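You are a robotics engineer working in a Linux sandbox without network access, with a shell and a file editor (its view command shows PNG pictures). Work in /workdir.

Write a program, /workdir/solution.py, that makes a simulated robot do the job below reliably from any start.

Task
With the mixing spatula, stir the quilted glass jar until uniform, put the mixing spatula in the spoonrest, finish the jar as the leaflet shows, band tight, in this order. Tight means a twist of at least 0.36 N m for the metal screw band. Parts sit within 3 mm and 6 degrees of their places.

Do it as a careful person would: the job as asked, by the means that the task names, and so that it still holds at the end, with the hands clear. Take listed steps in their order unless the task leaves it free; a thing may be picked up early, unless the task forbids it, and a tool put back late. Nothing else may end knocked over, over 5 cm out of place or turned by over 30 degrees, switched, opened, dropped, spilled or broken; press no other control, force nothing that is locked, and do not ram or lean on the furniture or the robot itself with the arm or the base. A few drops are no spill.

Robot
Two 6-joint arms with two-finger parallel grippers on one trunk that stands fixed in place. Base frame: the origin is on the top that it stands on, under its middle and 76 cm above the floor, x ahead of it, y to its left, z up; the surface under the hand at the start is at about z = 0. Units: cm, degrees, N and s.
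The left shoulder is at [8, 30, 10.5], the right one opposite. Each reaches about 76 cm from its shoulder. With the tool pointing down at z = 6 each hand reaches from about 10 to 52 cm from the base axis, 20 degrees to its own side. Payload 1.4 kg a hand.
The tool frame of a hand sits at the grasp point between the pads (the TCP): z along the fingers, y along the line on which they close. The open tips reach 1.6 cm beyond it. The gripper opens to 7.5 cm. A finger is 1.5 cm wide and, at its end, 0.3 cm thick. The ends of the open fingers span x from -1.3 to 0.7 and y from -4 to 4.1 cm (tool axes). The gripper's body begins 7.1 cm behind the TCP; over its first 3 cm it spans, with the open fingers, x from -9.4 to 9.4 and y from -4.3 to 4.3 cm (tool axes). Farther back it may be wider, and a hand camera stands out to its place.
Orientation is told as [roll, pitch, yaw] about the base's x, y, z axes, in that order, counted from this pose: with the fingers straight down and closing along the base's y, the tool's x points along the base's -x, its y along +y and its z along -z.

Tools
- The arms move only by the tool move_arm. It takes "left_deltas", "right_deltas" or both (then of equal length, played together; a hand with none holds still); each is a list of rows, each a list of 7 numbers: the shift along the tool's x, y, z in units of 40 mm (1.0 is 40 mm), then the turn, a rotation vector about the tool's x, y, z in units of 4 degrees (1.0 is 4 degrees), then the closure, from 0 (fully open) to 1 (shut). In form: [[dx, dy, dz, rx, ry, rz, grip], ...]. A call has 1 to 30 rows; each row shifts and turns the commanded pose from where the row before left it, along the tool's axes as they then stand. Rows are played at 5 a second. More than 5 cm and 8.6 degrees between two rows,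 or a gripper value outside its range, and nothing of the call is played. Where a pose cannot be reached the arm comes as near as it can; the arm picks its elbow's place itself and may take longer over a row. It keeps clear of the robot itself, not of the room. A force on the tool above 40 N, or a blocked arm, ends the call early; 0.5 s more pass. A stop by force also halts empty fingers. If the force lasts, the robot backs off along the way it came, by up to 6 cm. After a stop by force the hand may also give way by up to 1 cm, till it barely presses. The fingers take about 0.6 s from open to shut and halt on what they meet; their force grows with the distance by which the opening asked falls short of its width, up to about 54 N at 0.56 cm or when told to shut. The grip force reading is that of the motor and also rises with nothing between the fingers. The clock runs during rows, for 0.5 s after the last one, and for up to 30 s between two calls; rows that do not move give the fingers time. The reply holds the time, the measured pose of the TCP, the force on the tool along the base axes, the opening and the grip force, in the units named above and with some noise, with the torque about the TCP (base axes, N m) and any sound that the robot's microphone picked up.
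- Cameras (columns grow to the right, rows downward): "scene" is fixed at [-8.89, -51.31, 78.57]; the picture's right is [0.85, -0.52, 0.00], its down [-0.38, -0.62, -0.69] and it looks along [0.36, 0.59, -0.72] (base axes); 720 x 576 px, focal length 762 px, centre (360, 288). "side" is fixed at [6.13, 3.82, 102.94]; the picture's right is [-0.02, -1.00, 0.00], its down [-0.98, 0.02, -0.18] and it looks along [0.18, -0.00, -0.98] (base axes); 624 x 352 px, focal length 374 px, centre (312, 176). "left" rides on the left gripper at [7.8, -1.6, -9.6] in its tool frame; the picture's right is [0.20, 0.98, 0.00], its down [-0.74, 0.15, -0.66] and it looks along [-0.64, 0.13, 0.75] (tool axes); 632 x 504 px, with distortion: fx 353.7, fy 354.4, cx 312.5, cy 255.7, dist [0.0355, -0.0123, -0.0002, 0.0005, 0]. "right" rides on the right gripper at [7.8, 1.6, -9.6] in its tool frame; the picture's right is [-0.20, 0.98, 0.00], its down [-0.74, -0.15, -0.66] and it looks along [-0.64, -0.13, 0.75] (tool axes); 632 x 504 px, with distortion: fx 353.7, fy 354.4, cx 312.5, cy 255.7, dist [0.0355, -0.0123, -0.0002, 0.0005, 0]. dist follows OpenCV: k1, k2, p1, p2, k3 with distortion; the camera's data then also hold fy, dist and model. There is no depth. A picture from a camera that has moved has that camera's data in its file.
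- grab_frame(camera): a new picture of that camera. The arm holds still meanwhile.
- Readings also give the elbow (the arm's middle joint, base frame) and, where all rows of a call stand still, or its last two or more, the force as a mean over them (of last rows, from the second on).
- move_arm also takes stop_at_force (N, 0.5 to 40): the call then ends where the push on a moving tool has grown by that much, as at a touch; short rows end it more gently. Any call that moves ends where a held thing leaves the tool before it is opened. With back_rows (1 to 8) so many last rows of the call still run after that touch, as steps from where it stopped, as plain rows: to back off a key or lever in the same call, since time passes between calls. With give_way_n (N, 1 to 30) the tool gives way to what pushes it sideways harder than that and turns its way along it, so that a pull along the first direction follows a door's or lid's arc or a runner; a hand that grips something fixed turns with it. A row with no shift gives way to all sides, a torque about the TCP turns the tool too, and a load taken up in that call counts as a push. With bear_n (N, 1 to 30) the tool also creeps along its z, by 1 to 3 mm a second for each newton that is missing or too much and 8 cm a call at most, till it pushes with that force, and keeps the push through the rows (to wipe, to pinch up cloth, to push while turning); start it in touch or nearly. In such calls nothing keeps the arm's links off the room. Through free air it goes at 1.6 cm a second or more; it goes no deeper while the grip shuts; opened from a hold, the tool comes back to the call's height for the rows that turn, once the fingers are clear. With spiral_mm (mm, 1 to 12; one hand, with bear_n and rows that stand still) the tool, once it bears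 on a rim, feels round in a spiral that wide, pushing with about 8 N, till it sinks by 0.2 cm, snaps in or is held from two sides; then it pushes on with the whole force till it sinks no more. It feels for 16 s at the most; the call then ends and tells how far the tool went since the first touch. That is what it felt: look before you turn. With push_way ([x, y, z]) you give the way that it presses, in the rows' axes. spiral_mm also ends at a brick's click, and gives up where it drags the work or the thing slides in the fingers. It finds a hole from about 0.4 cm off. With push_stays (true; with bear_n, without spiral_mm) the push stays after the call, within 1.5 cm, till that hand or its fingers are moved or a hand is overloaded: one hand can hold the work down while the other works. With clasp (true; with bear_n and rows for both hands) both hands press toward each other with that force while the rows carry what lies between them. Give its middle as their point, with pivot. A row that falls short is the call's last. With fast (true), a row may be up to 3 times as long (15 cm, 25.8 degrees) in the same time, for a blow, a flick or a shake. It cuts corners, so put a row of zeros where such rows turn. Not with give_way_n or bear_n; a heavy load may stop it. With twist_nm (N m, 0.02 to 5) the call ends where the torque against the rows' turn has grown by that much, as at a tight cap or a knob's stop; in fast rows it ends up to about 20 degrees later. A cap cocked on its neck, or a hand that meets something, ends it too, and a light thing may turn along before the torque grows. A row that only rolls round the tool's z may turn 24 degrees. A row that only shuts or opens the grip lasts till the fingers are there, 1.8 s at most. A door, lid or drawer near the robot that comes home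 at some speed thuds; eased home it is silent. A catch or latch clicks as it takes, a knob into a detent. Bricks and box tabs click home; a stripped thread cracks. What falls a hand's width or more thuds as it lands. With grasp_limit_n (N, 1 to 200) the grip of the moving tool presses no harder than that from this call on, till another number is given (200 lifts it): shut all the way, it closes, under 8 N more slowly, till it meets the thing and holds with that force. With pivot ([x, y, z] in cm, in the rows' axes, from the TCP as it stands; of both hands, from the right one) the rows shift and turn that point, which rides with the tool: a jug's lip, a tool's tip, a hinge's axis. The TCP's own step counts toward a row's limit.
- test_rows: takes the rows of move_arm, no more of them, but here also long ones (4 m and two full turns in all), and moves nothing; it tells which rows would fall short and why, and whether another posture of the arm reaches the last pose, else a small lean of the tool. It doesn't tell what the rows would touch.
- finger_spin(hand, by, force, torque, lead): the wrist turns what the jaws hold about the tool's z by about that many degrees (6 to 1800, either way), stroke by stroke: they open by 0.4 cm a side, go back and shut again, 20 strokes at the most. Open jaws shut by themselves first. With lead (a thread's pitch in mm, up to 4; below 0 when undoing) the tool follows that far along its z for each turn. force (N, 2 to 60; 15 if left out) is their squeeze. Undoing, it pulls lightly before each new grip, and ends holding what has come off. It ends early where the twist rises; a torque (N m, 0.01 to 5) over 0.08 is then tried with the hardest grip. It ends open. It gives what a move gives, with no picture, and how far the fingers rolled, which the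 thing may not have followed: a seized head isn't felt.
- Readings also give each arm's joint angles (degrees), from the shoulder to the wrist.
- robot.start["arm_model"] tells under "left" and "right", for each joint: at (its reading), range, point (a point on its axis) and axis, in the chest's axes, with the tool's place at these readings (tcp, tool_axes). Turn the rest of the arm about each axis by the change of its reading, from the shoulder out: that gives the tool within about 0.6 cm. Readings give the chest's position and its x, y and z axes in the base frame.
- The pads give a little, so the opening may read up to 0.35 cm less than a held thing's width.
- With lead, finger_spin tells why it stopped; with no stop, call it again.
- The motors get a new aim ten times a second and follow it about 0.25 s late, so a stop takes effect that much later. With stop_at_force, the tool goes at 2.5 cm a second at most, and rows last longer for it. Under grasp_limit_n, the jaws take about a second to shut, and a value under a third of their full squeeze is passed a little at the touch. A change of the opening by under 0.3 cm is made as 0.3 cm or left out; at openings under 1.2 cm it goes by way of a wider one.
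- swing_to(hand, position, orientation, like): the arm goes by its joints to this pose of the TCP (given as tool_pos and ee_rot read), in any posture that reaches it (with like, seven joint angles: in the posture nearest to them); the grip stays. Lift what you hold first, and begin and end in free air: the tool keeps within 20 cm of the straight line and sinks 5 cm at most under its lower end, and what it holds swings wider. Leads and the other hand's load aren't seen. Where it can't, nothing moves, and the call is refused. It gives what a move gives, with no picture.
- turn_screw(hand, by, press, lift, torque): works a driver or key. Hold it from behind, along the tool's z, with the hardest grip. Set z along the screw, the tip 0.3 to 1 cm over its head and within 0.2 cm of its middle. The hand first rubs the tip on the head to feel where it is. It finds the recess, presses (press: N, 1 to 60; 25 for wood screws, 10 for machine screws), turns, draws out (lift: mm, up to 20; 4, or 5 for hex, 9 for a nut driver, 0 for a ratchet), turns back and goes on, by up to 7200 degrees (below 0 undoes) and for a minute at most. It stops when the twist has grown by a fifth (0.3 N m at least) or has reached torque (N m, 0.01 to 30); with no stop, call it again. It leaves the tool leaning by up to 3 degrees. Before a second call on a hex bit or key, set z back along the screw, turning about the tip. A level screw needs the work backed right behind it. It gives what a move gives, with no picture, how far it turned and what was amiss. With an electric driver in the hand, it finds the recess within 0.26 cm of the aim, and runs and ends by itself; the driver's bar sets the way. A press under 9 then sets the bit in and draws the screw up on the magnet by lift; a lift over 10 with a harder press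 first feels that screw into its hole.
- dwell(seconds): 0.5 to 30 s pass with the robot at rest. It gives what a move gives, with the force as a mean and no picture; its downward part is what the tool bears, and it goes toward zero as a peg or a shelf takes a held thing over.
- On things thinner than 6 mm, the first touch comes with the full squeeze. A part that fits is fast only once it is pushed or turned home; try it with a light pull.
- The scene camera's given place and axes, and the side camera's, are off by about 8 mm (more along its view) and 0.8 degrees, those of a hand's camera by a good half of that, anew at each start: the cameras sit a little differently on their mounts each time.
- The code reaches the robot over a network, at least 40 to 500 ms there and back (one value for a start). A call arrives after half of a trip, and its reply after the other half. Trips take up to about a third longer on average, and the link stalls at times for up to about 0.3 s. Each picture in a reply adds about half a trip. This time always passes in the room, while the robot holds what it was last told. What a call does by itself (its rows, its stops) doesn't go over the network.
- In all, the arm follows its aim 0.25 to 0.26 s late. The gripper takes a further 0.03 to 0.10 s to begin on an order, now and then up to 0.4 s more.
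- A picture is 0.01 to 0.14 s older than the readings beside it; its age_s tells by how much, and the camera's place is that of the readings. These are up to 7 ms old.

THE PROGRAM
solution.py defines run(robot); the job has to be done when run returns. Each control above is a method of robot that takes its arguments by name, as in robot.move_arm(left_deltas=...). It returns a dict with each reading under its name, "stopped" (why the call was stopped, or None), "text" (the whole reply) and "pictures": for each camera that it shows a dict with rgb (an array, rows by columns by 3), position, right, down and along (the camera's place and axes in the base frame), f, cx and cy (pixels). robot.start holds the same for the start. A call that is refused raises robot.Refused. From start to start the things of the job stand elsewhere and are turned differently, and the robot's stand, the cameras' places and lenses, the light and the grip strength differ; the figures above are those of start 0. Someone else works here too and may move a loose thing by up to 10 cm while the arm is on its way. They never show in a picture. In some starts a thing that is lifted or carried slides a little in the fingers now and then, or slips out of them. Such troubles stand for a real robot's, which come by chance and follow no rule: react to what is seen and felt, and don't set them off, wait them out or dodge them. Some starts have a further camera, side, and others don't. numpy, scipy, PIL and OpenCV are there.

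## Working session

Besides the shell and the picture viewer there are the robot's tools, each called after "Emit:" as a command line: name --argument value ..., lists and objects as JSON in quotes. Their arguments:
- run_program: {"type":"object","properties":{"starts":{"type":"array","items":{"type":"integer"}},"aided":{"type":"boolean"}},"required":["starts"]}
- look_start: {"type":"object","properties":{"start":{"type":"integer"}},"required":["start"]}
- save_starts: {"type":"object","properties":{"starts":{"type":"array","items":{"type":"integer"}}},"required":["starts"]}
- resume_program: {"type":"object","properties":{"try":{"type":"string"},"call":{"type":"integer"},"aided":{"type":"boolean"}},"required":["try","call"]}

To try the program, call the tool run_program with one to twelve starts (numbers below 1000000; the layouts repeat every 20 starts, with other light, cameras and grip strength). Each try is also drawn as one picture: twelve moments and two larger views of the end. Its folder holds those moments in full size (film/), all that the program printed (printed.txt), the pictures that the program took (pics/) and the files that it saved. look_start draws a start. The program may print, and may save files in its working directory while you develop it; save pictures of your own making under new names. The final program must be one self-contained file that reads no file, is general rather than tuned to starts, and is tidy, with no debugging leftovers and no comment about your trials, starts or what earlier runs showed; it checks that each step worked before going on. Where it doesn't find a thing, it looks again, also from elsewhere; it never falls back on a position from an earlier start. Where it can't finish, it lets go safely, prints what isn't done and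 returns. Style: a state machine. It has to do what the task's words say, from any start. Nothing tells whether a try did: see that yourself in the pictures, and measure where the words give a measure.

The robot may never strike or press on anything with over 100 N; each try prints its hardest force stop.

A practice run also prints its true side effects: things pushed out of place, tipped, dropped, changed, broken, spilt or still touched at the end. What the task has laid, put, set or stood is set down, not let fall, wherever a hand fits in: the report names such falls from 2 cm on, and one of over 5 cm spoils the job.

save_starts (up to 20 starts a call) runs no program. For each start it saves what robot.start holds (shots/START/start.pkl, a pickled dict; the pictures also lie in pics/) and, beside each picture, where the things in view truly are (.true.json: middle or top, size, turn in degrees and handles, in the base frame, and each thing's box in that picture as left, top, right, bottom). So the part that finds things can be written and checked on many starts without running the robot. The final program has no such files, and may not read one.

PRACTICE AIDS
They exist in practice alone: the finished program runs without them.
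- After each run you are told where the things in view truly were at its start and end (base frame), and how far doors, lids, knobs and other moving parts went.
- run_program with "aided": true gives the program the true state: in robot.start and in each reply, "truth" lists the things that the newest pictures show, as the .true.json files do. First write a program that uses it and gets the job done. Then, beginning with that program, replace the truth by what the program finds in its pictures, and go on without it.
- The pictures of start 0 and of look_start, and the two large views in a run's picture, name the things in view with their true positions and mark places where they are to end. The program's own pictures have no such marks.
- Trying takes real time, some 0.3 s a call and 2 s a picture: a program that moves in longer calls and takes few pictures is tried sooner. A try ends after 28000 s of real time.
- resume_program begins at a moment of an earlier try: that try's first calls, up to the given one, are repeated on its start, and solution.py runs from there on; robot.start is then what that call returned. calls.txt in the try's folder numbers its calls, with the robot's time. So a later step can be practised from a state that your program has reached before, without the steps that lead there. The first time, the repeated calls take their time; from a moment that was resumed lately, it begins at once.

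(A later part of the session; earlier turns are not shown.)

Emit:
run_program --starts '[1,2,3,4,6,7,10,11,13,15,9,0]' --aided true

```text
start 1: the program ran to its end; ended at 496 s after 244 calls; force stops 0; side effects: none; picture: runs/071_start1/film.png
truly, at the start (base frame, cm): mixing spatula middle [25.9, -13.3, 0.3], turned -12.0 degrees; quilted glass jar middle [31.1, 5.1, 5.1], turned -90.0 degrees; spoonrest inside top [42.0, -7.5, 0.4], turned -90.0 degrees; flat metal lid middle [21.4, 16.1, 2.1], turned -90.0 degrees; round scrub label middle [43.2, 30.9, 3.9], turned -91.0 degrees; jar collar middle [41.8, 12.6, 1.7], turned -91.0 degrees; small wooden scoop middle [46.4, 24.5, 4.5], turned -91.0 degrees; essential oil vial middle [46.3, 19.0, 3.6], turned -91.0 degrees; metal screw band middle [28.5, 24.9, 0.8], turned -60.0 degrees; jar finishing board middle [42.7, 20.0, 2.0], turned -91.0 degrees; lid middle [33.5, 41.5, 7.5], turned -80.0 degrees; vanilla cap middle [26.0, 34.5, 9.8], turned -78.0 degrees; medium measuring spoon middle [30.9, -25.0, 0.6], turned 7.0 degrees; small measuring spoon middle [29.1, -29.9, 0.5], turned -2.0 degrees; lavender oil bottle middle [33.5, 41.5, 4.0], turned -80.0 degrees; vanilla extract bottle middle [26.0, 34.5, 5.1], turned -78.0 degrees
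truly, at the end (base frame, cm): mixing spatula middle [42.0, -8.2, 0.7], turned 89.0 degrees; quilted glass jar middle [31.2, 5.0, 5.1], turned -91.0 degrees; spoonrest inside top [42.0, -7.5, 0.4], turned -90.0 degrees; flat metal lid middle [21.4, 16.1, 2.1], turned -90.0 degrees; round scrub label middle [43.2, 30.9, 3.9], turned -91.0 degrees; jar collar middle [41.8, 12.6, 1.7], turned -91.0 degrees; small wooden scoop middle [46.4, 24.5, 4.5], turned -91.0 degrees; essential oil vial middle [46.3, 19.0, 3.6], turned -91.0 degrees; metal screw band middle [28.5, 24.9, 0.8], turned -60.0 degrees; spoonrest middle [42.0, -7.5, 0.6], turned -90.0 degrees; vanilla cap middle [26.0, 34.5, 9.8], turned -78.0 degrees; large measuring spoon middle [31.5, -4.2, 0.9], turned 20.0 degrees; ramekin middle [51.5, -23.0, 2.3], turned -90.0 degrees; vanilla extract bottle middle [26.0, 34.5, 5.1], turned -78.0 degrees; lid middle [33.5, 41.5, 7.5], turned -80.0 degrees; medium measuring spoon middle [30.9, -25.0, 0.6], turned 7.0 degrees
truly, parts that move: kitchen scale tare button slides from 0 (shut) to 2 (open) mm: -0 at the start, -0 to -0 on the way, -0 at the end
! stir 92  dropped on purpose
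! stir 113  the spatula does not lie in the hand as it should
! stir 154  dropped on purpose
! stir 175  the spatula does not lie in the hand as it should
! take the spatula 182  the right arm stopped: out of reach
until 244

start 2: the program ran to its end; ended at 535 s after 265 calls; force stops 0; side effects: none; picture: runs/071_start2/film.png
truly, at the start (base frame, cm): mixing spatula middle [17.6, -14.3, 0.3], turned -10.0 degrees; quilted glass jar middle [31.1, 5.1, 5.1], turned -90.0 degrees; spoonrest inside top [42.0, -7.5, 0.4], turned -90.0 degrees; flat metal lid middle [20.5, 13.7, 2.1], turned -82.0 degrees; round scrub label middle [43.4, 30.4, 3.9], turned -90.0 degrees; jar collar middle [42.2, 12.1, 1.7], turned -90.0 degrees; small wooden scoop middle [46.6, 24.0, 4.5], turned -90.0 degrees; essential oil vial middle [46.6, 18.5, 3.6], turned -90.0 degrees; metal screw band middle [28.5, 24.9, 0.8], turned -60.0 degrees; jar finishing board middle [43.0, 19.5, 2.0], turned -90.0 degrees; lid middle [33.5, 41.5, 7.5], turned -80.0 degrees; vanilla cap middle [26.0, 34.5, 9.8], turned -78.0 degrees; medium measuring spoon middle [30.9, -25.0, 0.6], turned 7.0 degrees; small measuring spoon middle [29.1, -29.9, 0.5], turned -2.0 degrees; lavender oil bottle middle [33.5, 41.5, 4.0], turned -80.0 degrees; vanilla extract bottle middle [26.0, 34.5, 5.1], turned -78.0 degrees
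truly, at the end (base frame, cm): mixing spatula middle [42.1, -7.3, 0.7], turned 91.0 degrees; quilted glass jar middle [31.2, 5.1, 5.1], turned -90.0 degrees; spoonrest inside top [42.0, -7.5, 0.4], turned -90.0 degrees; flat metal lid middle [20.5, 13.7, 2.1], turned -82.0 degrees; round scrub label middle [43.4, 30.4, 3.9], turned -90.0 degrees; jar collar middle [42.2, 12.1, 1.7], turned -90.0 degrees; small wooden scoop middle [46.6, 24.0, 4.5], turned -90.0 degrees; essential oil vial middle [46.6, 18.5, 3.6], turned -90.0 degrees; metal screw band middle [28.5, 24.9, 0.8], turned -60.0 degrees; spoonrest middle [42.0, -7.5, 0.6], turned -90.0 degrees; vanilla cap middle [26.0, 34.5, 9.8], turned -78.0 degrees; large measuring spoon middle [31.5, -4.2, 0.9], turned 20.0 degrees; ramekin middle [51.5, -23.0, 2.3], turned -90.0 degrees; vanilla extract bottle middle [26.0, 34.5, 5.1], turned -78.0 degrees; lid middle [33.5, 41.5, 7.5], turned -80.0 degrees; medium measuring spoon middle [30.9, -25.0, 0.6], turned 7.0 degrees
! stir 91  dropped on purpose
! stir 112  the spatula does not lie in the hand as it should
! take the spatula 119  the right arm stopped: out of reach
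! take the spatula 125  the right arm stopped: out of reach
! stir 168  dropped on purpose
! stir 190  the spatula does not lie in the hand as it should
! take the spatula 197  the right arm stopped: out of reach
! take the spatula 204  the right arm stopped: out of reach
until 265

start 3: the program ran to its end; ended at 438 s after 249 calls; force stops 0; side effects: none; picture: runs/071_start3/film.png
truly, at the start (base frame, cm): mixing spatula middle [28.2, -18.2, 0.3], turned 1.0 degrees; quilted glass jar middle [31.1, 5.1, 5.1], turned -90.0 degrees; spoonrest inside top [42.0, -7.5, 0.4], turned -90.0 degrees; flat metal lid middle [22.7, 14.5, 2.1], turned -71.0 degrees; round scrub label middle [43.4, 30.4, 3.9], turned -90.0 degrees; jar collar middle [42.2, 12.1, 1.7], turned -90.0 degrees; small wooden scoop middle [46.6, 24.0, 4.5], turned -90.0 degrees; essential oil vial middle [46.6, 18.5, 3.6], turned -90.0 degrees; metal screw band middle [28.5, 24.9, 0.8], turned -60.0 degrees; jar finishing board middle [43.0, 19.5, 2.0], turned -90.0 degrees; lid middle [33.5, 41.5, 7.5], turned -80.0 degrees; vanilla cap middle [26.0, 34.5, 9.8], turned -78.0 degrees; medium measuring spoon middle [30.9, -25.0, 0.6], turned 7.0 degrees; small measuring spoon middle [29.1, -29.9, 0.5], turned -2.0 degrees; lavender oil bottle middle [33.5, 41.5, 4.0], turned -80.0 degrees; vanilla extract bottle middle [26.0, 34.5, 5.1], turned -78.0 degrees
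truly, at the end (base frame, cm): mixing spatula middle [33.9, 4.7, 9.6], turned 121.0 degrees; quilted glass jar middle [32.1, 5.8, 5.1], turned -100.0 degrees; spoonrest inside top [42.0, -7.5, 0.4], turned -90.0 degrees; flat metal lid middle [22.7, 14.5, 2.1], turned -71.0 degrees; round scrub label middle [43.4, 30.4, 3.9], turned -90.0 degrees; jar collar middle [42.2, 12.1, 1.7], turned -90.0 degrees; small wooden scoop middle [46.6, 24.0, 4.5], turned -90.0 degrees; essential oil vial middle [46.6, 18.5, 3.6], turned -90.0 degrees; metal screw band middle [28.5, 24.9, 0.8], turned -60.0 degrees; vanilla cap middle [26.0, 34.5, 9.8], turned -78.0 degrees; vanilla extract bottle middle [26.0, 34.5, 5.1], turned -78.0 degrees; lid middle [33.5, 41.5, 7.5], turned -80.0 degrees; small measuring spoon middle [29.1, -29.9, 0.5], turned -2.0 degrees; medium measuring spoon middle [30.9, -25.0, 0.6], turned 7.0 degrees; lavender oil bottle middle [33.5, 41.5, 4.0], turned -80.0 degrees; lid middle [30.0, 48.5, 7.5], turned -105.0 degrees
truly, parts that move: kitchen scale tare button slides from 0 (shut) to 2 (open) mm: -0 at the start, -0 to -0 on the way, -0 at the end
! stir 91  dropped on purpose
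! stir 112  the spatula does not lie in the hand as it should
! stir 157  dropped on purpose
! take the spatula 172  the fingers missed the spatula
! take the spatula 185  the fingers missed the spatula
! take the spatula 199  the fingers missed the spatula
! take the spatula 213  the fingers missed the spatula
! take the spatula 227  the fingers missed the spatula
! take the spatula 241  the fingers missed the spatula
Not done: take the spatula; stir; lay the spatula in the spoonrest; take the lid; lay the lid on; centre the lid; take the band; start the band; tighten the band; take the label; stick the label on; smooth the label; take the collar; fit the collar; seat the collar; take the scoop; stand the scoop in its ear; take the vial; stand the vial in its ear

start 4: the program ran to its end; ended at 485 s after 229 calls; force stops 0; side effects: none; picture: runs/071_start4/film.png
truly, at the start (base frame, cm): mixing spatula middle [27.0, -16.6, 0.3], turned -18.0 degrees; quilted glass jar middle [31.1, 5.1, 5.1], turned -90.0 degrees; spoonrest inside top [42.0, -7.5, 0.4], turned -90.0 degrees; flat metal lid middle [21.3, 15.0, 2.1], turned -87.0 degrees; round scrub label middle [43.4, 30.4, 3.9], turned -90.0 degrees; jar collar middle [42.2, 12.1, 1.7], turned -90.0 degrees; small wooden scoop middle [46.6, 24.0, 4.5], turned -90.0 degrees; essential oil vial middle [46.6, 18.5, 3.6], turned -90.0 degrees; metal screw band middle [28.5, 24.9, 0.8], turned -60.0 degrees; jar finishing board middle [43.0, 19.5, 2.0], turned -90.0 degrees; lid middle [33.5, 41.5, 7.5], turned -80.0 degrees; vanilla cap middle [26.0, 34.5, 9.8], turned -78.0 degrees; medium measuring spoon middle [30.9, -25.0, 0.6], turned 7.0 degrees; small measuring spoon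 middle [29.1, -29.9, 0.5], turned -2.0 degrees; lavender oil bottle middle [33.5, 41.5, 4.0], turned -80.0 degrees; vanilla extract bottle middle [26.0, 34.5, 5.1], turned -78.0 degrees
truly, at the end (base frame, cm): mixing spatula middle [27.2, -16.5, 0.3], turned -17.0 degrees; quilted glass jar middle [31.1, 5.1, 5.1], turned -90.0 degrees; spoonrest inside top [42.0, -7.5, 0.4], turned -90.0 degrees; flat metal lid middle [21.3, 15.0, 2.1], turned -87.0 degrees; round scrub label middle [43.4, 30.4, 3.9], turned -90.0 degrees; jar collar middle [42.2, 12.1, 1.7], turned -90.0 degrees; small wooden scoop middle [46.6, 24.0, 4.5], turned -90.0 degrees; essential oil vial middle [46.6, 18.5, 3.6], turned -90.0 degrees; metal screw band middle [28.5, 24.9, 0.8], turned -60.0 degrees; vanilla cap middle [26.0, 34.5, 9.8], turned -78.0 degrees; vanilla extract bottle middle [26.0, 34.5, 5.1], turned -78.0 degrees; lid middle [33.5, 41.5, 7.5], turned -80.0 degrees; small measuring spoon middle [29.1, -29.9, 0.5], turned -2.0 degrees; medium measuring spoon middle [30.9, -25.0, 0.6], turned 7.0 degrees; lavender oil bottle middle [33.5, 41.5, 4.0], turned -80.0 degrees; lid middle [30.0, 48.5, 7.5], turned -105.0 degrees
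truly, parts that move: kitchen scale tare button slides from 0 (shut) to 2 (open) mm: -0 at the start, -0 to -0 on the way, -0 at the end
! stir 78  the jar is no longer where it was
! stir 105  the jar is no longer where it was
! stir 132  the jar is no longer where it was
! stir 159  the jar is no longer where it was
! stir 186  the jar is no longer where it was
! stir 213  the jar is no longer where it was
Not done: stir; lay the spatula in the spoonrest; take the lid; lay the lid on; centre the lid; take the band; start the band; tighten the band; take the label; stick the label on; smooth the label; take the collar; fit the collar; seat the collar; take the scoop; stand the scoop in its ear; take the vial; stand the vial in its ear

start 6: the program ran to its end; ended at 466 s after 224 calls; force stops 0; side effects: none; picture: runs/071_start6/film.png
truly, at the start (base frame, cm): mixing spatula middle [26.5, -16.3, 0.3], turned -25.0 degrees; quilted glass jar middle [31.1, 5.1, 5.1], turned -90.0 degrees; spoonrest inside top [42.0, -7.5, 0.4], turned -90.0 degrees; flat metal lid middle [23.9, 15.5, 2.1], turned -83.0 degrees; round scrub label middle [43.4, 30.4, 3.9], turned -90.0 degrees; jar collar middle [42.2, 12.1, 1.7], turned -90.0 degrees; small wooden scoop middle [46.6, 24.0, 4.5], turned -90.0 degrees; essential oil vial middle [46.6, 18.5, 3.6], turned -90.0 degrees; metal screw band middle [28.5, 24.9, 0.8], turned -60.0 degrees; jar finishing board middle [43.0, 19.5, 2.0], turned -90.0 degrees; lid middle [33.5, 41.5, 7.5], turned -80.0 degrees; vanilla cap middle [26.0, 34.5, 9.8], turned -78.0 degrees; medium measuring spoon middle [30.9, -25.0, 0.6], turned 7.0 degrees; small measuring spoon middle [29.1, -29.9, 0.5],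 turned -2.0 degrees; lavender oil bottle middle [33.5, 41.5, 4.0], turned -80.0 degrees; vanilla extract bottle middle [26.0, 34.5, 5.1], turned -78.0 degrees
truly, at the end (base frame, cm): mixing spatula middle [42.1, -6.7, 0.7], turned 90.0 degrees; quilted glass jar middle [31.1, 5.1, 5.1], turned -90.0 degrees; spoonrest inside top [42.0, -7.5, 0.4], turned -90.0 degrees; flat metal lid middle [23.8, 15.4, 2.1], turned -85.0 degrees; round scrub label middle [43.4, 30.4, 3.9], turned -90.0 degrees; jar collar middle [42.2, 12.1, 1.7], turned -90.0 degrees; small wooden scoop middle [46.6, 24.0, 4.5], turned -90.0 degrees; essential oil vial middle [46.6, 18.5, 3.6], turned -90.0 degrees; metal screw band middle [28.5, 24.9, 0.8], turned -60.0 degrees; vanilla cap middle [26.0, 34.5, 9.8], turned -78.0 degrees; vanilla extract bottle middle [26.0, 34.5, 5.1], turned -78.0 degrees; lid middle [33.5, 41.5, 7.5], turned -80.0 degrees; small measuring spoon middle [29.1, -29.9, 0.5], turned -2.0 degrees; lavender oil bottle middle [33.5, 41.5, 4.0], turned -80.0 degrees; medium measuring spoon middle [30.9, -25.0, 0.6], turned 7.0 degrees; lid middle [30.0, 48.5, 7.5], turned -105.0 degrees
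! stir 88  the spatula does not lie in the hand as it should
! lay the lid on 162  the jar is no longer where it was
! lay the lid on 184  the left hand cannot reach [ 48.8 -18.9  13.7]
! lay the lid on 190  the left hand cannot reach [ 48.8 -18.9  13.7]
! lay the lid on 196  the left hand cannot reach [ 48.8 -18.9  13.7]
! lay the lid on 202  the left hand cannot reach [ 48.8 -18.9  13.7]
! lay the lid on 208  the left hand cannot reach [ 48.8 -18.9  13.7]
Not done: lay the lid on; centre the lid; take the band; start the band; tighten the band; take the label; stick the label on; smooth the label; take the collar; fit the collar; seat the collar; take the scoop; stand the scoop in its ear; take the vial; stand the vial in its ear

start 7: the program ran to its end; ended at 910 s after 492 calls; force stops 0; side effects: none; picture: runs/071_start7/film.png
truly, at the start (base frame, cm): mixing spatula middle [19.8, -16.6, 0.3], turned -2.0 degrees; quilted glass jar middle [31.1, 5.1, 5.1], turned -90.0 degrees; spoonrest inside top [42.0, -7.5, 0.4], turned -90.0 degrees; flat metal lid middle [25.3, 15.3, 2.1], turned -90.0 degrees; round scrub label middle [43.1, 29.9, 3.9], turned -91.0 degrees; jar collar middle [41.7, 11.6, 1.7], turned -91.0 degrees; small wooden scoop middle [46.2, 23.4, 4.5], turned -91.0 degrees; essential oil vial middle [46.2, 17.9, 3.6], turned -91.0 degrees; metal screw band middle [28.5, 24.9, 0.8], turned -60.0 degrees; jar finishing board middle [42.6, 19.0, 2.0], turned -91.0 degrees; lid middle [33.5, 41.5, 7.5], turned -80.0 degrees; vanilla cap middle [26.0, 34.5, 9.8], turned -78.0 degrees; medium measuring spoon middle [30.9, -25.0, 0.6], turned 7.0 degrees; small measuring spoon middle [29.1, -29.9, 0.5], turned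 -2.0 degrees; lavender oil bottle middle [33.5, 41.5, 4.0], turned -80.0 degrees; vanilla extract bottle middle [26.0, 34.5, 5.1], turned -78.0 degrees
truly, at the end (base frame, cm): mixing spatula middle [41.8, -7.0, 0.7], turned 89.0 degrees; quilted glass jar middle [31.4, 5.7, 5.1], turned -89.0 degrees; spoonrest inside top [42.0, -7.5, 0.4], turned -90.0 degrees; flat metal lid middle [31.4, 5.8, 10.2], turned -84.0 degrees; round scrub label middle [31.4, 5.8, 10.4], turned -87.0 degrees; jar collar middle [31.3, 5.8, 10.0], turned -91.0 degrees; small wooden scoop middle [31.2, 0.9, 10.2], turned -89.0 degrees; essential oil vial middle [46.1, 18.0, 3.6], turned -91.0 degrees; metal screw band middle [31.4, 5.7, 9.7], turned 10.0 degrees; large measuring spoon middle [31.5, -4.2, 0.9], turned 20.0 degrees; spoonrest middle [42.0, -7.5, 0.6], turned -90.0 degrees; wooden lid rest middle [25.3, 15.3, 1.0], turned -90.0 degrees; medium measuring spoon middle [30.9, -25.0, 0.6], turned 7.0 degrees; small measuring spoon middle [29.1, -29.9, 0.5], turned -2.0 degrees; ramekin middle [51.5, -23.0, 2.3], turned -90.0 degrees; jar finishing board middle [42.5, 19.0, 2.0], turned -91.0 degrees
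truly, parts that move: kitchen scale tare button slides from 0 (shut) to 2 (open) mm: -0 at the start, -0 to -0 on the way, -0 at the end
! tighten the band 181  the band is no longer where it was
! stick the label on 299  the band is no longer where it was
! fit the collar 389  the band is no longer where it was
! stand the scoop in its ear 451  the collar is no longer where it was
until 492

start 10: the program ran to its end; ended at 406 s after 222 calls; force stops 0; side effects: none; picture: runs/071_start10/film.png
truly, at the start (base frame, cm): mixing spatula middle [16.6, -14.0, 0.3], turned 7.0 degrees; quilted glass jar middle [31.1, 5.1, 5.1], turned -90.0 degrees; spoonrest inside top [42.0, -7.5, 0.4], turned -90.0 degrees; flat metal lid middle [24.9, 15.5, 2.1], turned -89.0 degrees; round scrub label middle [43.4, 30.4, 3.9], turned -90.0 degrees; jar collar middle [42.2, 12.1, 1.7], turned -90.0 degrees; small wooden scoop middle [46.6, 24.0, 4.5], turned -90.0 degrees; essential oil vial middle [46.6, 18.5, 3.6], turned -90.0 degrees; metal screw band middle [28.5, 24.9, 0.8], turned -60.0 degrees; jar finishing board middle [43.0, 19.5, 2.0], turned -90.0 degrees; lid middle [33.5, 41.5, 7.5], turned -80.0 degrees; vanilla cap middle [26.0, 34.5, 9.8], turned -78.0 degrees; medium measuring spoon middle [30.9, -25.0, 0.6], turned 7.0 degrees; small measuring spoon middle [29.1, -29.9, 0.5], turned -2.0 degrees; lavender oil bottle middle [33.5, 41.5, 4.0], turned -80.0 degrees; vanilla extract bottle middle [26.0, 34.5, 5.1], turned -78.0 degrees
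truly, at the end (base frame, cm): mixing spatula middle [41.6, -7.6, 0.7], turned 89.0 degrees; quilted glass jar middle [31.1, 5.1, 5.1], turned -90.0 degrees; spoonrest inside top [42.0, -7.5, 0.4], turned -90.0 degrees; flat metal lid middle [31.1, 5.1, 10.2], turned -19.0 degrees; round scrub label middle [43.4, 30.4, 3.9], turned -90.0 degrees; jar collar middle [42.2, 12.1, 1.7], turned -90.0 degrees; small wooden scoop middle [46.6, 24.0, 4.5], turned -90.0 degrees; essential oil vial middle [46.6, 18.5, 3.6], turned -90.0 degrees; metal screw band middle [28.5, 24.9, 0.8], turned -60.0 degrees; large measuring spoon middle [31.5, -4.2, 0.9], turned 20.0 degrees; wooden lid rest middle [24.9, 15.5, 1.0], turned -89.0 degrees; small measuring spoon middle [29.1, -29.9, 0.5], turned -2.0 degrees; medium measuring spoon middle [30.9, -25.0, 0.6], turned 7.0 degrees; spoonrest middle [42.0, -7.5, 0.6], turned -90.0 degrees; jar finishing board middle [43.0, 19.5, 2.0], turned -90.0 degrees; kitchen scale middle [27.5, -47.5, 0.9], turned -90.0 degrees
truly, parts that move: kitchen scale tare button slides from 0 (shut) to 2 (open) mm: -0 at the start, -0 to -0 on the way, -0 at the end
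! lay the lid on 124  dropped on purpose
! take the lid 155  the fingers did not get down beside the lid
! take the lid 168  the fingers did not get down beside the lid
until 222

start 11: the program ran to its end; ended at 768 s after 360 calls; force stops 0; side effects: none; picture: runs/071_start11/film.png
truly, at the start (base frame, cm): mixing spatula middle [24.7, -19.0, 0.3], turned 3.0 degrees; quilted glass jar middle [31.1, 5.1, 5.1], turned -90.0 degrees; spoonrest inside top [42.0, -7.5, 0.4], turned -90.0 degrees; flat metal lid middle [20.4, 13.9, 2.1], turned -101.0 degrees; round scrub label middle [43.4, 30.4, 3.9], turned -90.0 degrees; jar collar middle [42.2, 12.1, 1.7], turned -90.0 degrees; small wooden scoop middle [46.6, 24.0, 4.5], turned -90.0 degrees; essential oil vial middle [46.6, 18.5, 3.6], turned -90.0 degrees; metal screw band middle [28.5, 24.9, 0.8], turned -60.0 degrees; jar finishing board middle [43.0, 19.5, 2.0], turned -90.0 degrees; lid middle [33.5, 41.5, 7.5], turned -80.0 degrees; vanilla cap middle [26.0, 34.5, 9.8], turned -78.0 degrees; medium measuring spoon middle [30.9, -25.0, 0.6], turned 7.0 degrees; small measuring spoon middle [29.1, -29.9, 0.5], turned -2.0 degrees; lavender oil bottle middle [33.5, 41.5, 4.0], turned -80.0 degrees; vanilla extract bottle middle [26.0, 34.5, 5.1], turned -78.0 degrees
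truly, at the end (base frame, cm): mixing spatula middle [41.6, -7.0, 0.7], turned 89.0 degrees; quilted glass jar middle [30.8, 5.4, 5.1], turned -92.0 degrees; spoonrest inside top [42.0, -7.5, 0.4], turned -90.0 degrees; flat metal lid middle [30.7, 5.4, 10.2], turned 1.0 degrees; round scrub label middle [43.4, 30.4, 3.9], turned -90.0 degrees; jar collar middle [42.2, 12.1, 1.7], turned -90.0 degrees; small wooden scoop middle [46.6, 24.0, 4.5], turned -90.0 degrees; essential oil vial middle [46.6, 18.5, 3.6], turned -90.0 degrees; metal screw band middle [30.8, 5.4, 9.7], turned 160.0 degrees; large measuring spoon middle [31.5, -4.2, 0.9], turned 20.0 degrees; spoonrest middle [42.0, -7.5, 0.6], turned -90.0 degrees; wooden lid rest middle [20.4, 13.9, 1.0], turned -101.0 degrees; jar finishing board middle [43.0, 19.5, 2.0], turned -90.0 degrees; vanilla cap middle [26.0, 34.5, 9.8], turned -78.0 degrees; medium measuring spoon middle [30.9, -25.0, 0.6], turned 7.0 degrees; vanilla extract bottle middle [26.0, 34.5, 5.1], turned -78.0 degrees
truly, parts that move: kitchen scale tare button slides from 0 (shut) to 2 (open) mm: -0 at the start, -0 to -0 on the way, -0 at the end
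! start the band 210  dropped on purpose
until 360

start 13: the program ran to its end; ended at 833 s after 439 calls; force stops 0; side effects: none; picture: runs/071_start13/film.png
truly, at the start (base frame, cm): mixing spatula middle [25.8, -16.3, 0.3], turned 2.0 degrees; quilted glass jar middle [31.1, 5.1, 5.1], turned -90.0 degrees; spoonrest inside top [42.0, -7.5, 0.4], turned -90.0 degrees; flat metal lid middle [25.6, 14.4, 2.1], turned -93.0 degrees; round scrub label middle [43.4, 30.4, 3.9], turned -90.0 degrees; jar collar middle [42.2, 12.1, 1.7], turned -90.0 degrees; small wooden scoop middle [46.6, 24.0, 4.5], turned -90.0 degrees; essential oil vial middle [46.6, 18.5, 3.6], turned -90.0 degrees; metal screw band middle [28.5, 24.9, 0.8], turned -60.0 degrees; jar finishing board middle [43.0, 19.5, 2.0], turned -90.0 degrees; lid middle [33.5, 41.5, 7.5], turned -80.0 degrees; vanilla cap middle [26.0, 34.5, 9.8], turned -78.0 degrees; medium measuring spoon middle [30.9, -25.0, 0.6], turned 7.0 degrees; lavender oil bottle middle [33.5, 41.5, 4.0], turned -80.0 degrees; small measuring spoon middle [29.1, -29.9, 0.5], turned -2.0 degrees; vanilla extract bottle middle [26.0, 34.5, 5.1], turned -78.0 degrees
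truly, at the end (base frame, cm): mixing spatula middle [42.2, -6.8, 0.7], turned 90.0 degrees; quilted glass jar middle [31.1, 5.9, 5.1], turned -90.0 degrees; spoonrest inside top [42.0, -7.5, 0.4], turned -90.0 degrees; flat metal lid middle [31.1, 6.0, 10.2], turned -108.0 degrees; round scrub label middle [31.2, 5.9, 10.4], turned -87.0 degrees; jar collar middle [31.1, 5.9, 10.0], turned -87.0 degrees; small wooden scoop middle [46.7, 24.0, 4.5], turned -90.0 degrees; essential oil vial middle [46.7, 18.5, 3.6], turned -90.0 degrees; metal screw band middle [31.1, 5.9, 9.7], turned -51.0 degrees; wooden lid rest middle [25.6, 14.4, 1.0], turned -93.0 degrees; large measuring spoon middle [31.5, -4.2, 0.9], turned 20.0 degrees; spoonrest middle [42.0, -7.5, 0.6], turned -90.0 degrees; medium measuring spoon middle [30.9, -25.0, 0.6], turned 7.0 degrees; jar finishing board middle [43.0, 19.5, 2.0], turned -90.0 degrees; small measuring spoon middle [29.1, -29.9, 0.5], turned -2.0 degrees; ramekin middle [51.5, -23.0, 2.3], turned -90.0 degrees
! stir 88  the spatula does not lie in the hand as it should
! fit the collar 385  dropped on purpose
until 439

start 15: the program ran to its end; ended at 756 s after 424 calls; force stops 0; side effects: none; picture: runs/071_start15/film.png
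truly, at the start (base frame, cm): mixing spatula middle [22.6, -16.6, 0.3], turned -19.0 degrees; quilted glass jar middle [31.1, 5.1, 5.1], turned -90.0 degrees; spoonrest inside top [42.0, -7.5, 0.4], turned -90.0 degrees; flat metal lid middle [25.3, 14.9, 2.1], turned -106.0 degrees; round scrub label middle [43.4, 30.4, 3.9], turned -90.0 degrees; jar collar middle [42.2, 12.1, 1.7], turned -90.0 degrees; small wooden scoop middle [46.6, 24.0, 4.5], turned -90.0 degrees; essential oil vial middle [46.6, 18.5, 3.6], turned -90.0 degrees; metal screw band middle [28.5, 24.9, 0.8], turned -60.0 degrees; jar finishing board middle [43.0, 19.5, 2.0], turned -90.0 degrees; lid middle [33.5, 41.5, 7.5], turned -80.0 degrees; vanilla cap middle [26.0, 34.5, 9.8], turned -78.0 degrees; medium measuring spoon middle [30.9, -25.0, 0.6], turned 7.0 degrees; small measuring spoon middle [29.1, -29.9, 0.5], turned -2.0 degrees; lavender oil bottle middle [33.5, 41.5, 4.0], turned -80.0 degrees; vanilla extract bottle middle [26.0, 34.5, 5.1], turned -78.0 degrees
truly, at the end (base frame, cm): mixing spatula middle [42.0, -7.3, 0.7], turned 89.0 degrees; quilted glass jar middle [31.2, 5.1, 5.1], turned -91.0 degrees; spoonrest inside top [42.0, -7.5, 0.4], turned -90.0 degrees; flat metal lid middle [31.1, 5.1, 10.2], turned -46.0 degrees; round scrub label middle [43.4, 30.4, 3.9], turned -90.0 degrees; jar collar middle [42.2, 12.1, 1.7], turned -90.0 degrees; small wooden scoop middle [46.6, 24.0, 4.5], turned -90.0 degrees; essential oil vial middle [46.6, 18.5, 3.6], turned -90.0 degrees; metal screw band middle [36.5, 23.6, 1.5], turned -52.0 degrees; vanilla cap middle [26.0, 34.5, 9.8], turned -78.0 degrees; vanilla extract bottle middle [26.0, 34.5, 5.1], turned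 -78.0 degrees; lid middle [33.5, 41.5, 7.5], turned -80.0 degrees; small measuring spoon middle [29.1, -29.9, 0.5], turned -2.0 degrees; medium measuring spoon middle [30.9, -25.0, 0.6], turned 7.0 degrees; lavender oil bottle middle [33.5, 41.5, 4.0], turned -80.0 degrees; lid middle [30.0, 48.5, 7.5], turned -105.0 degrees
truly, parts that move: kitchen scale tare button slides from 0 (shut) to 2 (open) mm: -0 at the start, -0 to -0 on the way, -0 at the end
! lay the lid on 129  dropped on purpose
! take the lid 161  the fingers did not get down beside the lid
! take the lid 175  the fingers did not get down beside the lid
! start the band 245  dropped on purpose
! take the band 298  the band is no longer where it was
! take the band 322  the band is no longer where it was
! take the band 346  the band is no longer where it was
! take the band 370  the band is no longer where it was
! take the band 394  the band is no longer where it was
! take the band 418  the band is no longer where it was
Not done: take the band; start the band; tighten the band; take the label; stick the label on; smooth the label; take the collar; fit the collar; seat the collar; take the scoop; stand the scoop in its ear; take the vial; stand the vial in its ear

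start 9: the program ran to its end; ended at 575 s after 225 calls; force stops 0; side effects: none; picture: runs/071_start9/film.png
truly, at the start (base frame, cm): mixing spatula middle [25.7, -17.6, 0.3], turned -17.0 degrees; quilted glass jar middle [31.1, 5.1, 5.1], turned -90.0 degrees; spoonrest inside top [42.0, -7.5, 0.4], turned -90.0 degrees; flat metal lid middle [21.8, 13.7, 2.1], turned -98.0 degrees; round scrub label middle [43.2, 30.0, 3.9], turned -90.0 degrees; jar collar middle [42.0, 11.7, 1.7], turned -90.0 degrees; small wooden scoop middle [46.4, 23.6, 4.5], turned -90.0 degrees; essential oil vial middle [46.4, 18.1, 3.6], turned -90.0 degrees; metal screw band middle [28.5, 24.9, 0.8], turned -60.0 degrees; jar finishing board middle [42.8, 19.1, 2.0], turned -90.0 degrees; lid middle [33.5, 41.5, 7.5], turned -80.0 degrees; vanilla cap middle [26.0, 34.5, 9.8], turned -78.0 degrees; medium measuring spoon middle [30.9, -25.0, 0.6], turned 7.0 degrees; small measuring spoon middle [29.1, -29.9, 0.5], turned -2.0 degrees; lavender oil bottle middle [33.5, 41.5, 4.0], turned -80.0 degrees; vanilla extract bottle middle [26.0, 34.5, 5.1], turned -78.0 degrees
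truly, at the end (base frame, cm): mixing spatula middle [41.9, -7.4, 0.7], turned 92.0 degrees; quilted glass jar middle [31.4, 4.8, 5.1], turned -91.0 degrees; spoonrest inside top [42.0, -7.5, 0.4], turned -90.0 degrees; flat metal lid middle [31.3, 4.8, 10.2], turned -8.0 degrees; round scrub label middle [43.2, 30.0, 3.9], turned -90.0 degrees; jar collar middle [42.0, 11.7, 1.7], turned -90.0 degrees; small wooden scoop middle [46.4, 23.6, 4.5], turned -90.0 degrees; essential oil vial middle [46.4, 18.1, 3.6], turned -90.0 degrees; metal screw band middle [28.5, 24.9, 0.8], turned -60.0 degrees; large measuring spoon middle [31.5, -4.2, 0.9], turned 20.0 degrees; wooden lid rest middle [21.8, 13.7, 1.0], turned -98.0 degrees; small measuring spoon middle [29.1, -29.9, 0.5], turned -2.0 degrees; medium measuring spoon middle [30.9, -25.0, 0.6], turned 7.0 degrees; spoonrest middle [42.0, -7.5, 0.6], turned -90.0 degrees; jar finishing board middle [42.8, 19.1, 2.0], turned -90.0 degrees; kitchen scale middle [27.5, -47.5, 0.9], turned -90.0 degrees
truly, parts that move: kitchen scale tare button slides from 0 (shut) to 2 (open) mm: -0 at the start, -0 to -0 on the way, -0 at the end
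! take the spatula 68  the spatula is no longer where it was
until 225

start 0: the program ran to its end; ended at 531 s after 220 calls; force stops 0; side effects: none; picture: runs/071_start0/film.png
truly, at the start (base frame, cm): mixing spatula middle [16.3, -14.1, 0.3], turned -16.0 degrees; quilted glass jar middle [31.1, 5.1, 5.1], turned -90.0 degrees; spoonrest inside top [42.0, -7.5, 0.4], turned -90.0 degrees; flat metal lid middle [21.0, 13.7, 2.1], turned -93.0 degrees; round scrub label middle [43.4, 30.4, 3.9], turned -90.0 degrees; jar collar middle [42.2, 12.1, 1.7], turned -90.0 degrees; small wooden scoop middle [46.6, 24.0, 4.5], turned -90.0 degrees; essential oil vial middle [46.6, 18.5, 3.6], turned -90.0 degrees; metal screw band middle [28.5, 24.9, 0.8], turned -60.0 degrees; jar finishing board middle [43.0, 19.5, 2.0], turned -90.0 degrees; lid middle [33.5, 41.5, 7.5], turned -80.0 degrees; vanilla cap middle [26.0, 34.5, 9.8], turned -78.0 degrees; medium measuring spoon middle [30.9, -25.0, 0.6], turned 7.0 degrees; small measuring spoon middle [29.1, -29.9, 0.5], turned -2.0 degrees; lavender oil bottle middle [33.5, 41.5, 4.0], turned -80.0 degrees; vanilla extract bottle middle [26.0, 34.5, 5.1], turned -78.0 degrees
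truly, at the end (base frame, cm): mixing spatula middle [41.8, -8.5, 0.7], turned 91.0 degrees; quilted glass jar middle [31.3, 4.9, 5.1], turned -90.0 degrees; spoonrest inside top [42.0, -7.5, 0.4], turned -90.0 degrees; flat metal lid middle [31.2, 4.9, 10.2], turned -2.0 degrees; round scrub label middle [43.4, 30.4, 3.9], turned -90.0 degrees; jar collar middle [42.2, 12.1, 1.7], turned -90.0 degrees; small wooden scoop middle [46.6, 24.0, 4.5], turned -90.0 degrees; essential oil vial middle [46.6, 18.5, 3.6], turned -90.0 degrees; metal screw band middle [28.5, 24.9, 0.8], turned -60.0 degrees; large measuring spoon middle [31.5, -4.2, 0.9], turned 20.0 degrees; wooden lid rest middle [21.0, 13.7, 1.0], turned -93.0 degrees; small measuring spoon middle [29.1, -29.9, 0.5], turned -2.0 degrees; medium measuring spoon middle [30.9, -25.0, 0.6], turned 7.0 degrees; spoonrest middle [42.0, -7.5, 0.6], turned -90.0 degrees; jar finishing board middle [43.0, 19.5, 2.0], turned -90.0 degrees; kitchen scale middle [27.5, -47.5, 0.9], turned -90.0 degrees
truly, parts that move: kitchen scale tare button slides from 0 (shut) to 2 (open) mm: -0 at the start, -0 to -0 on the way, -0 at the end
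until 220
```

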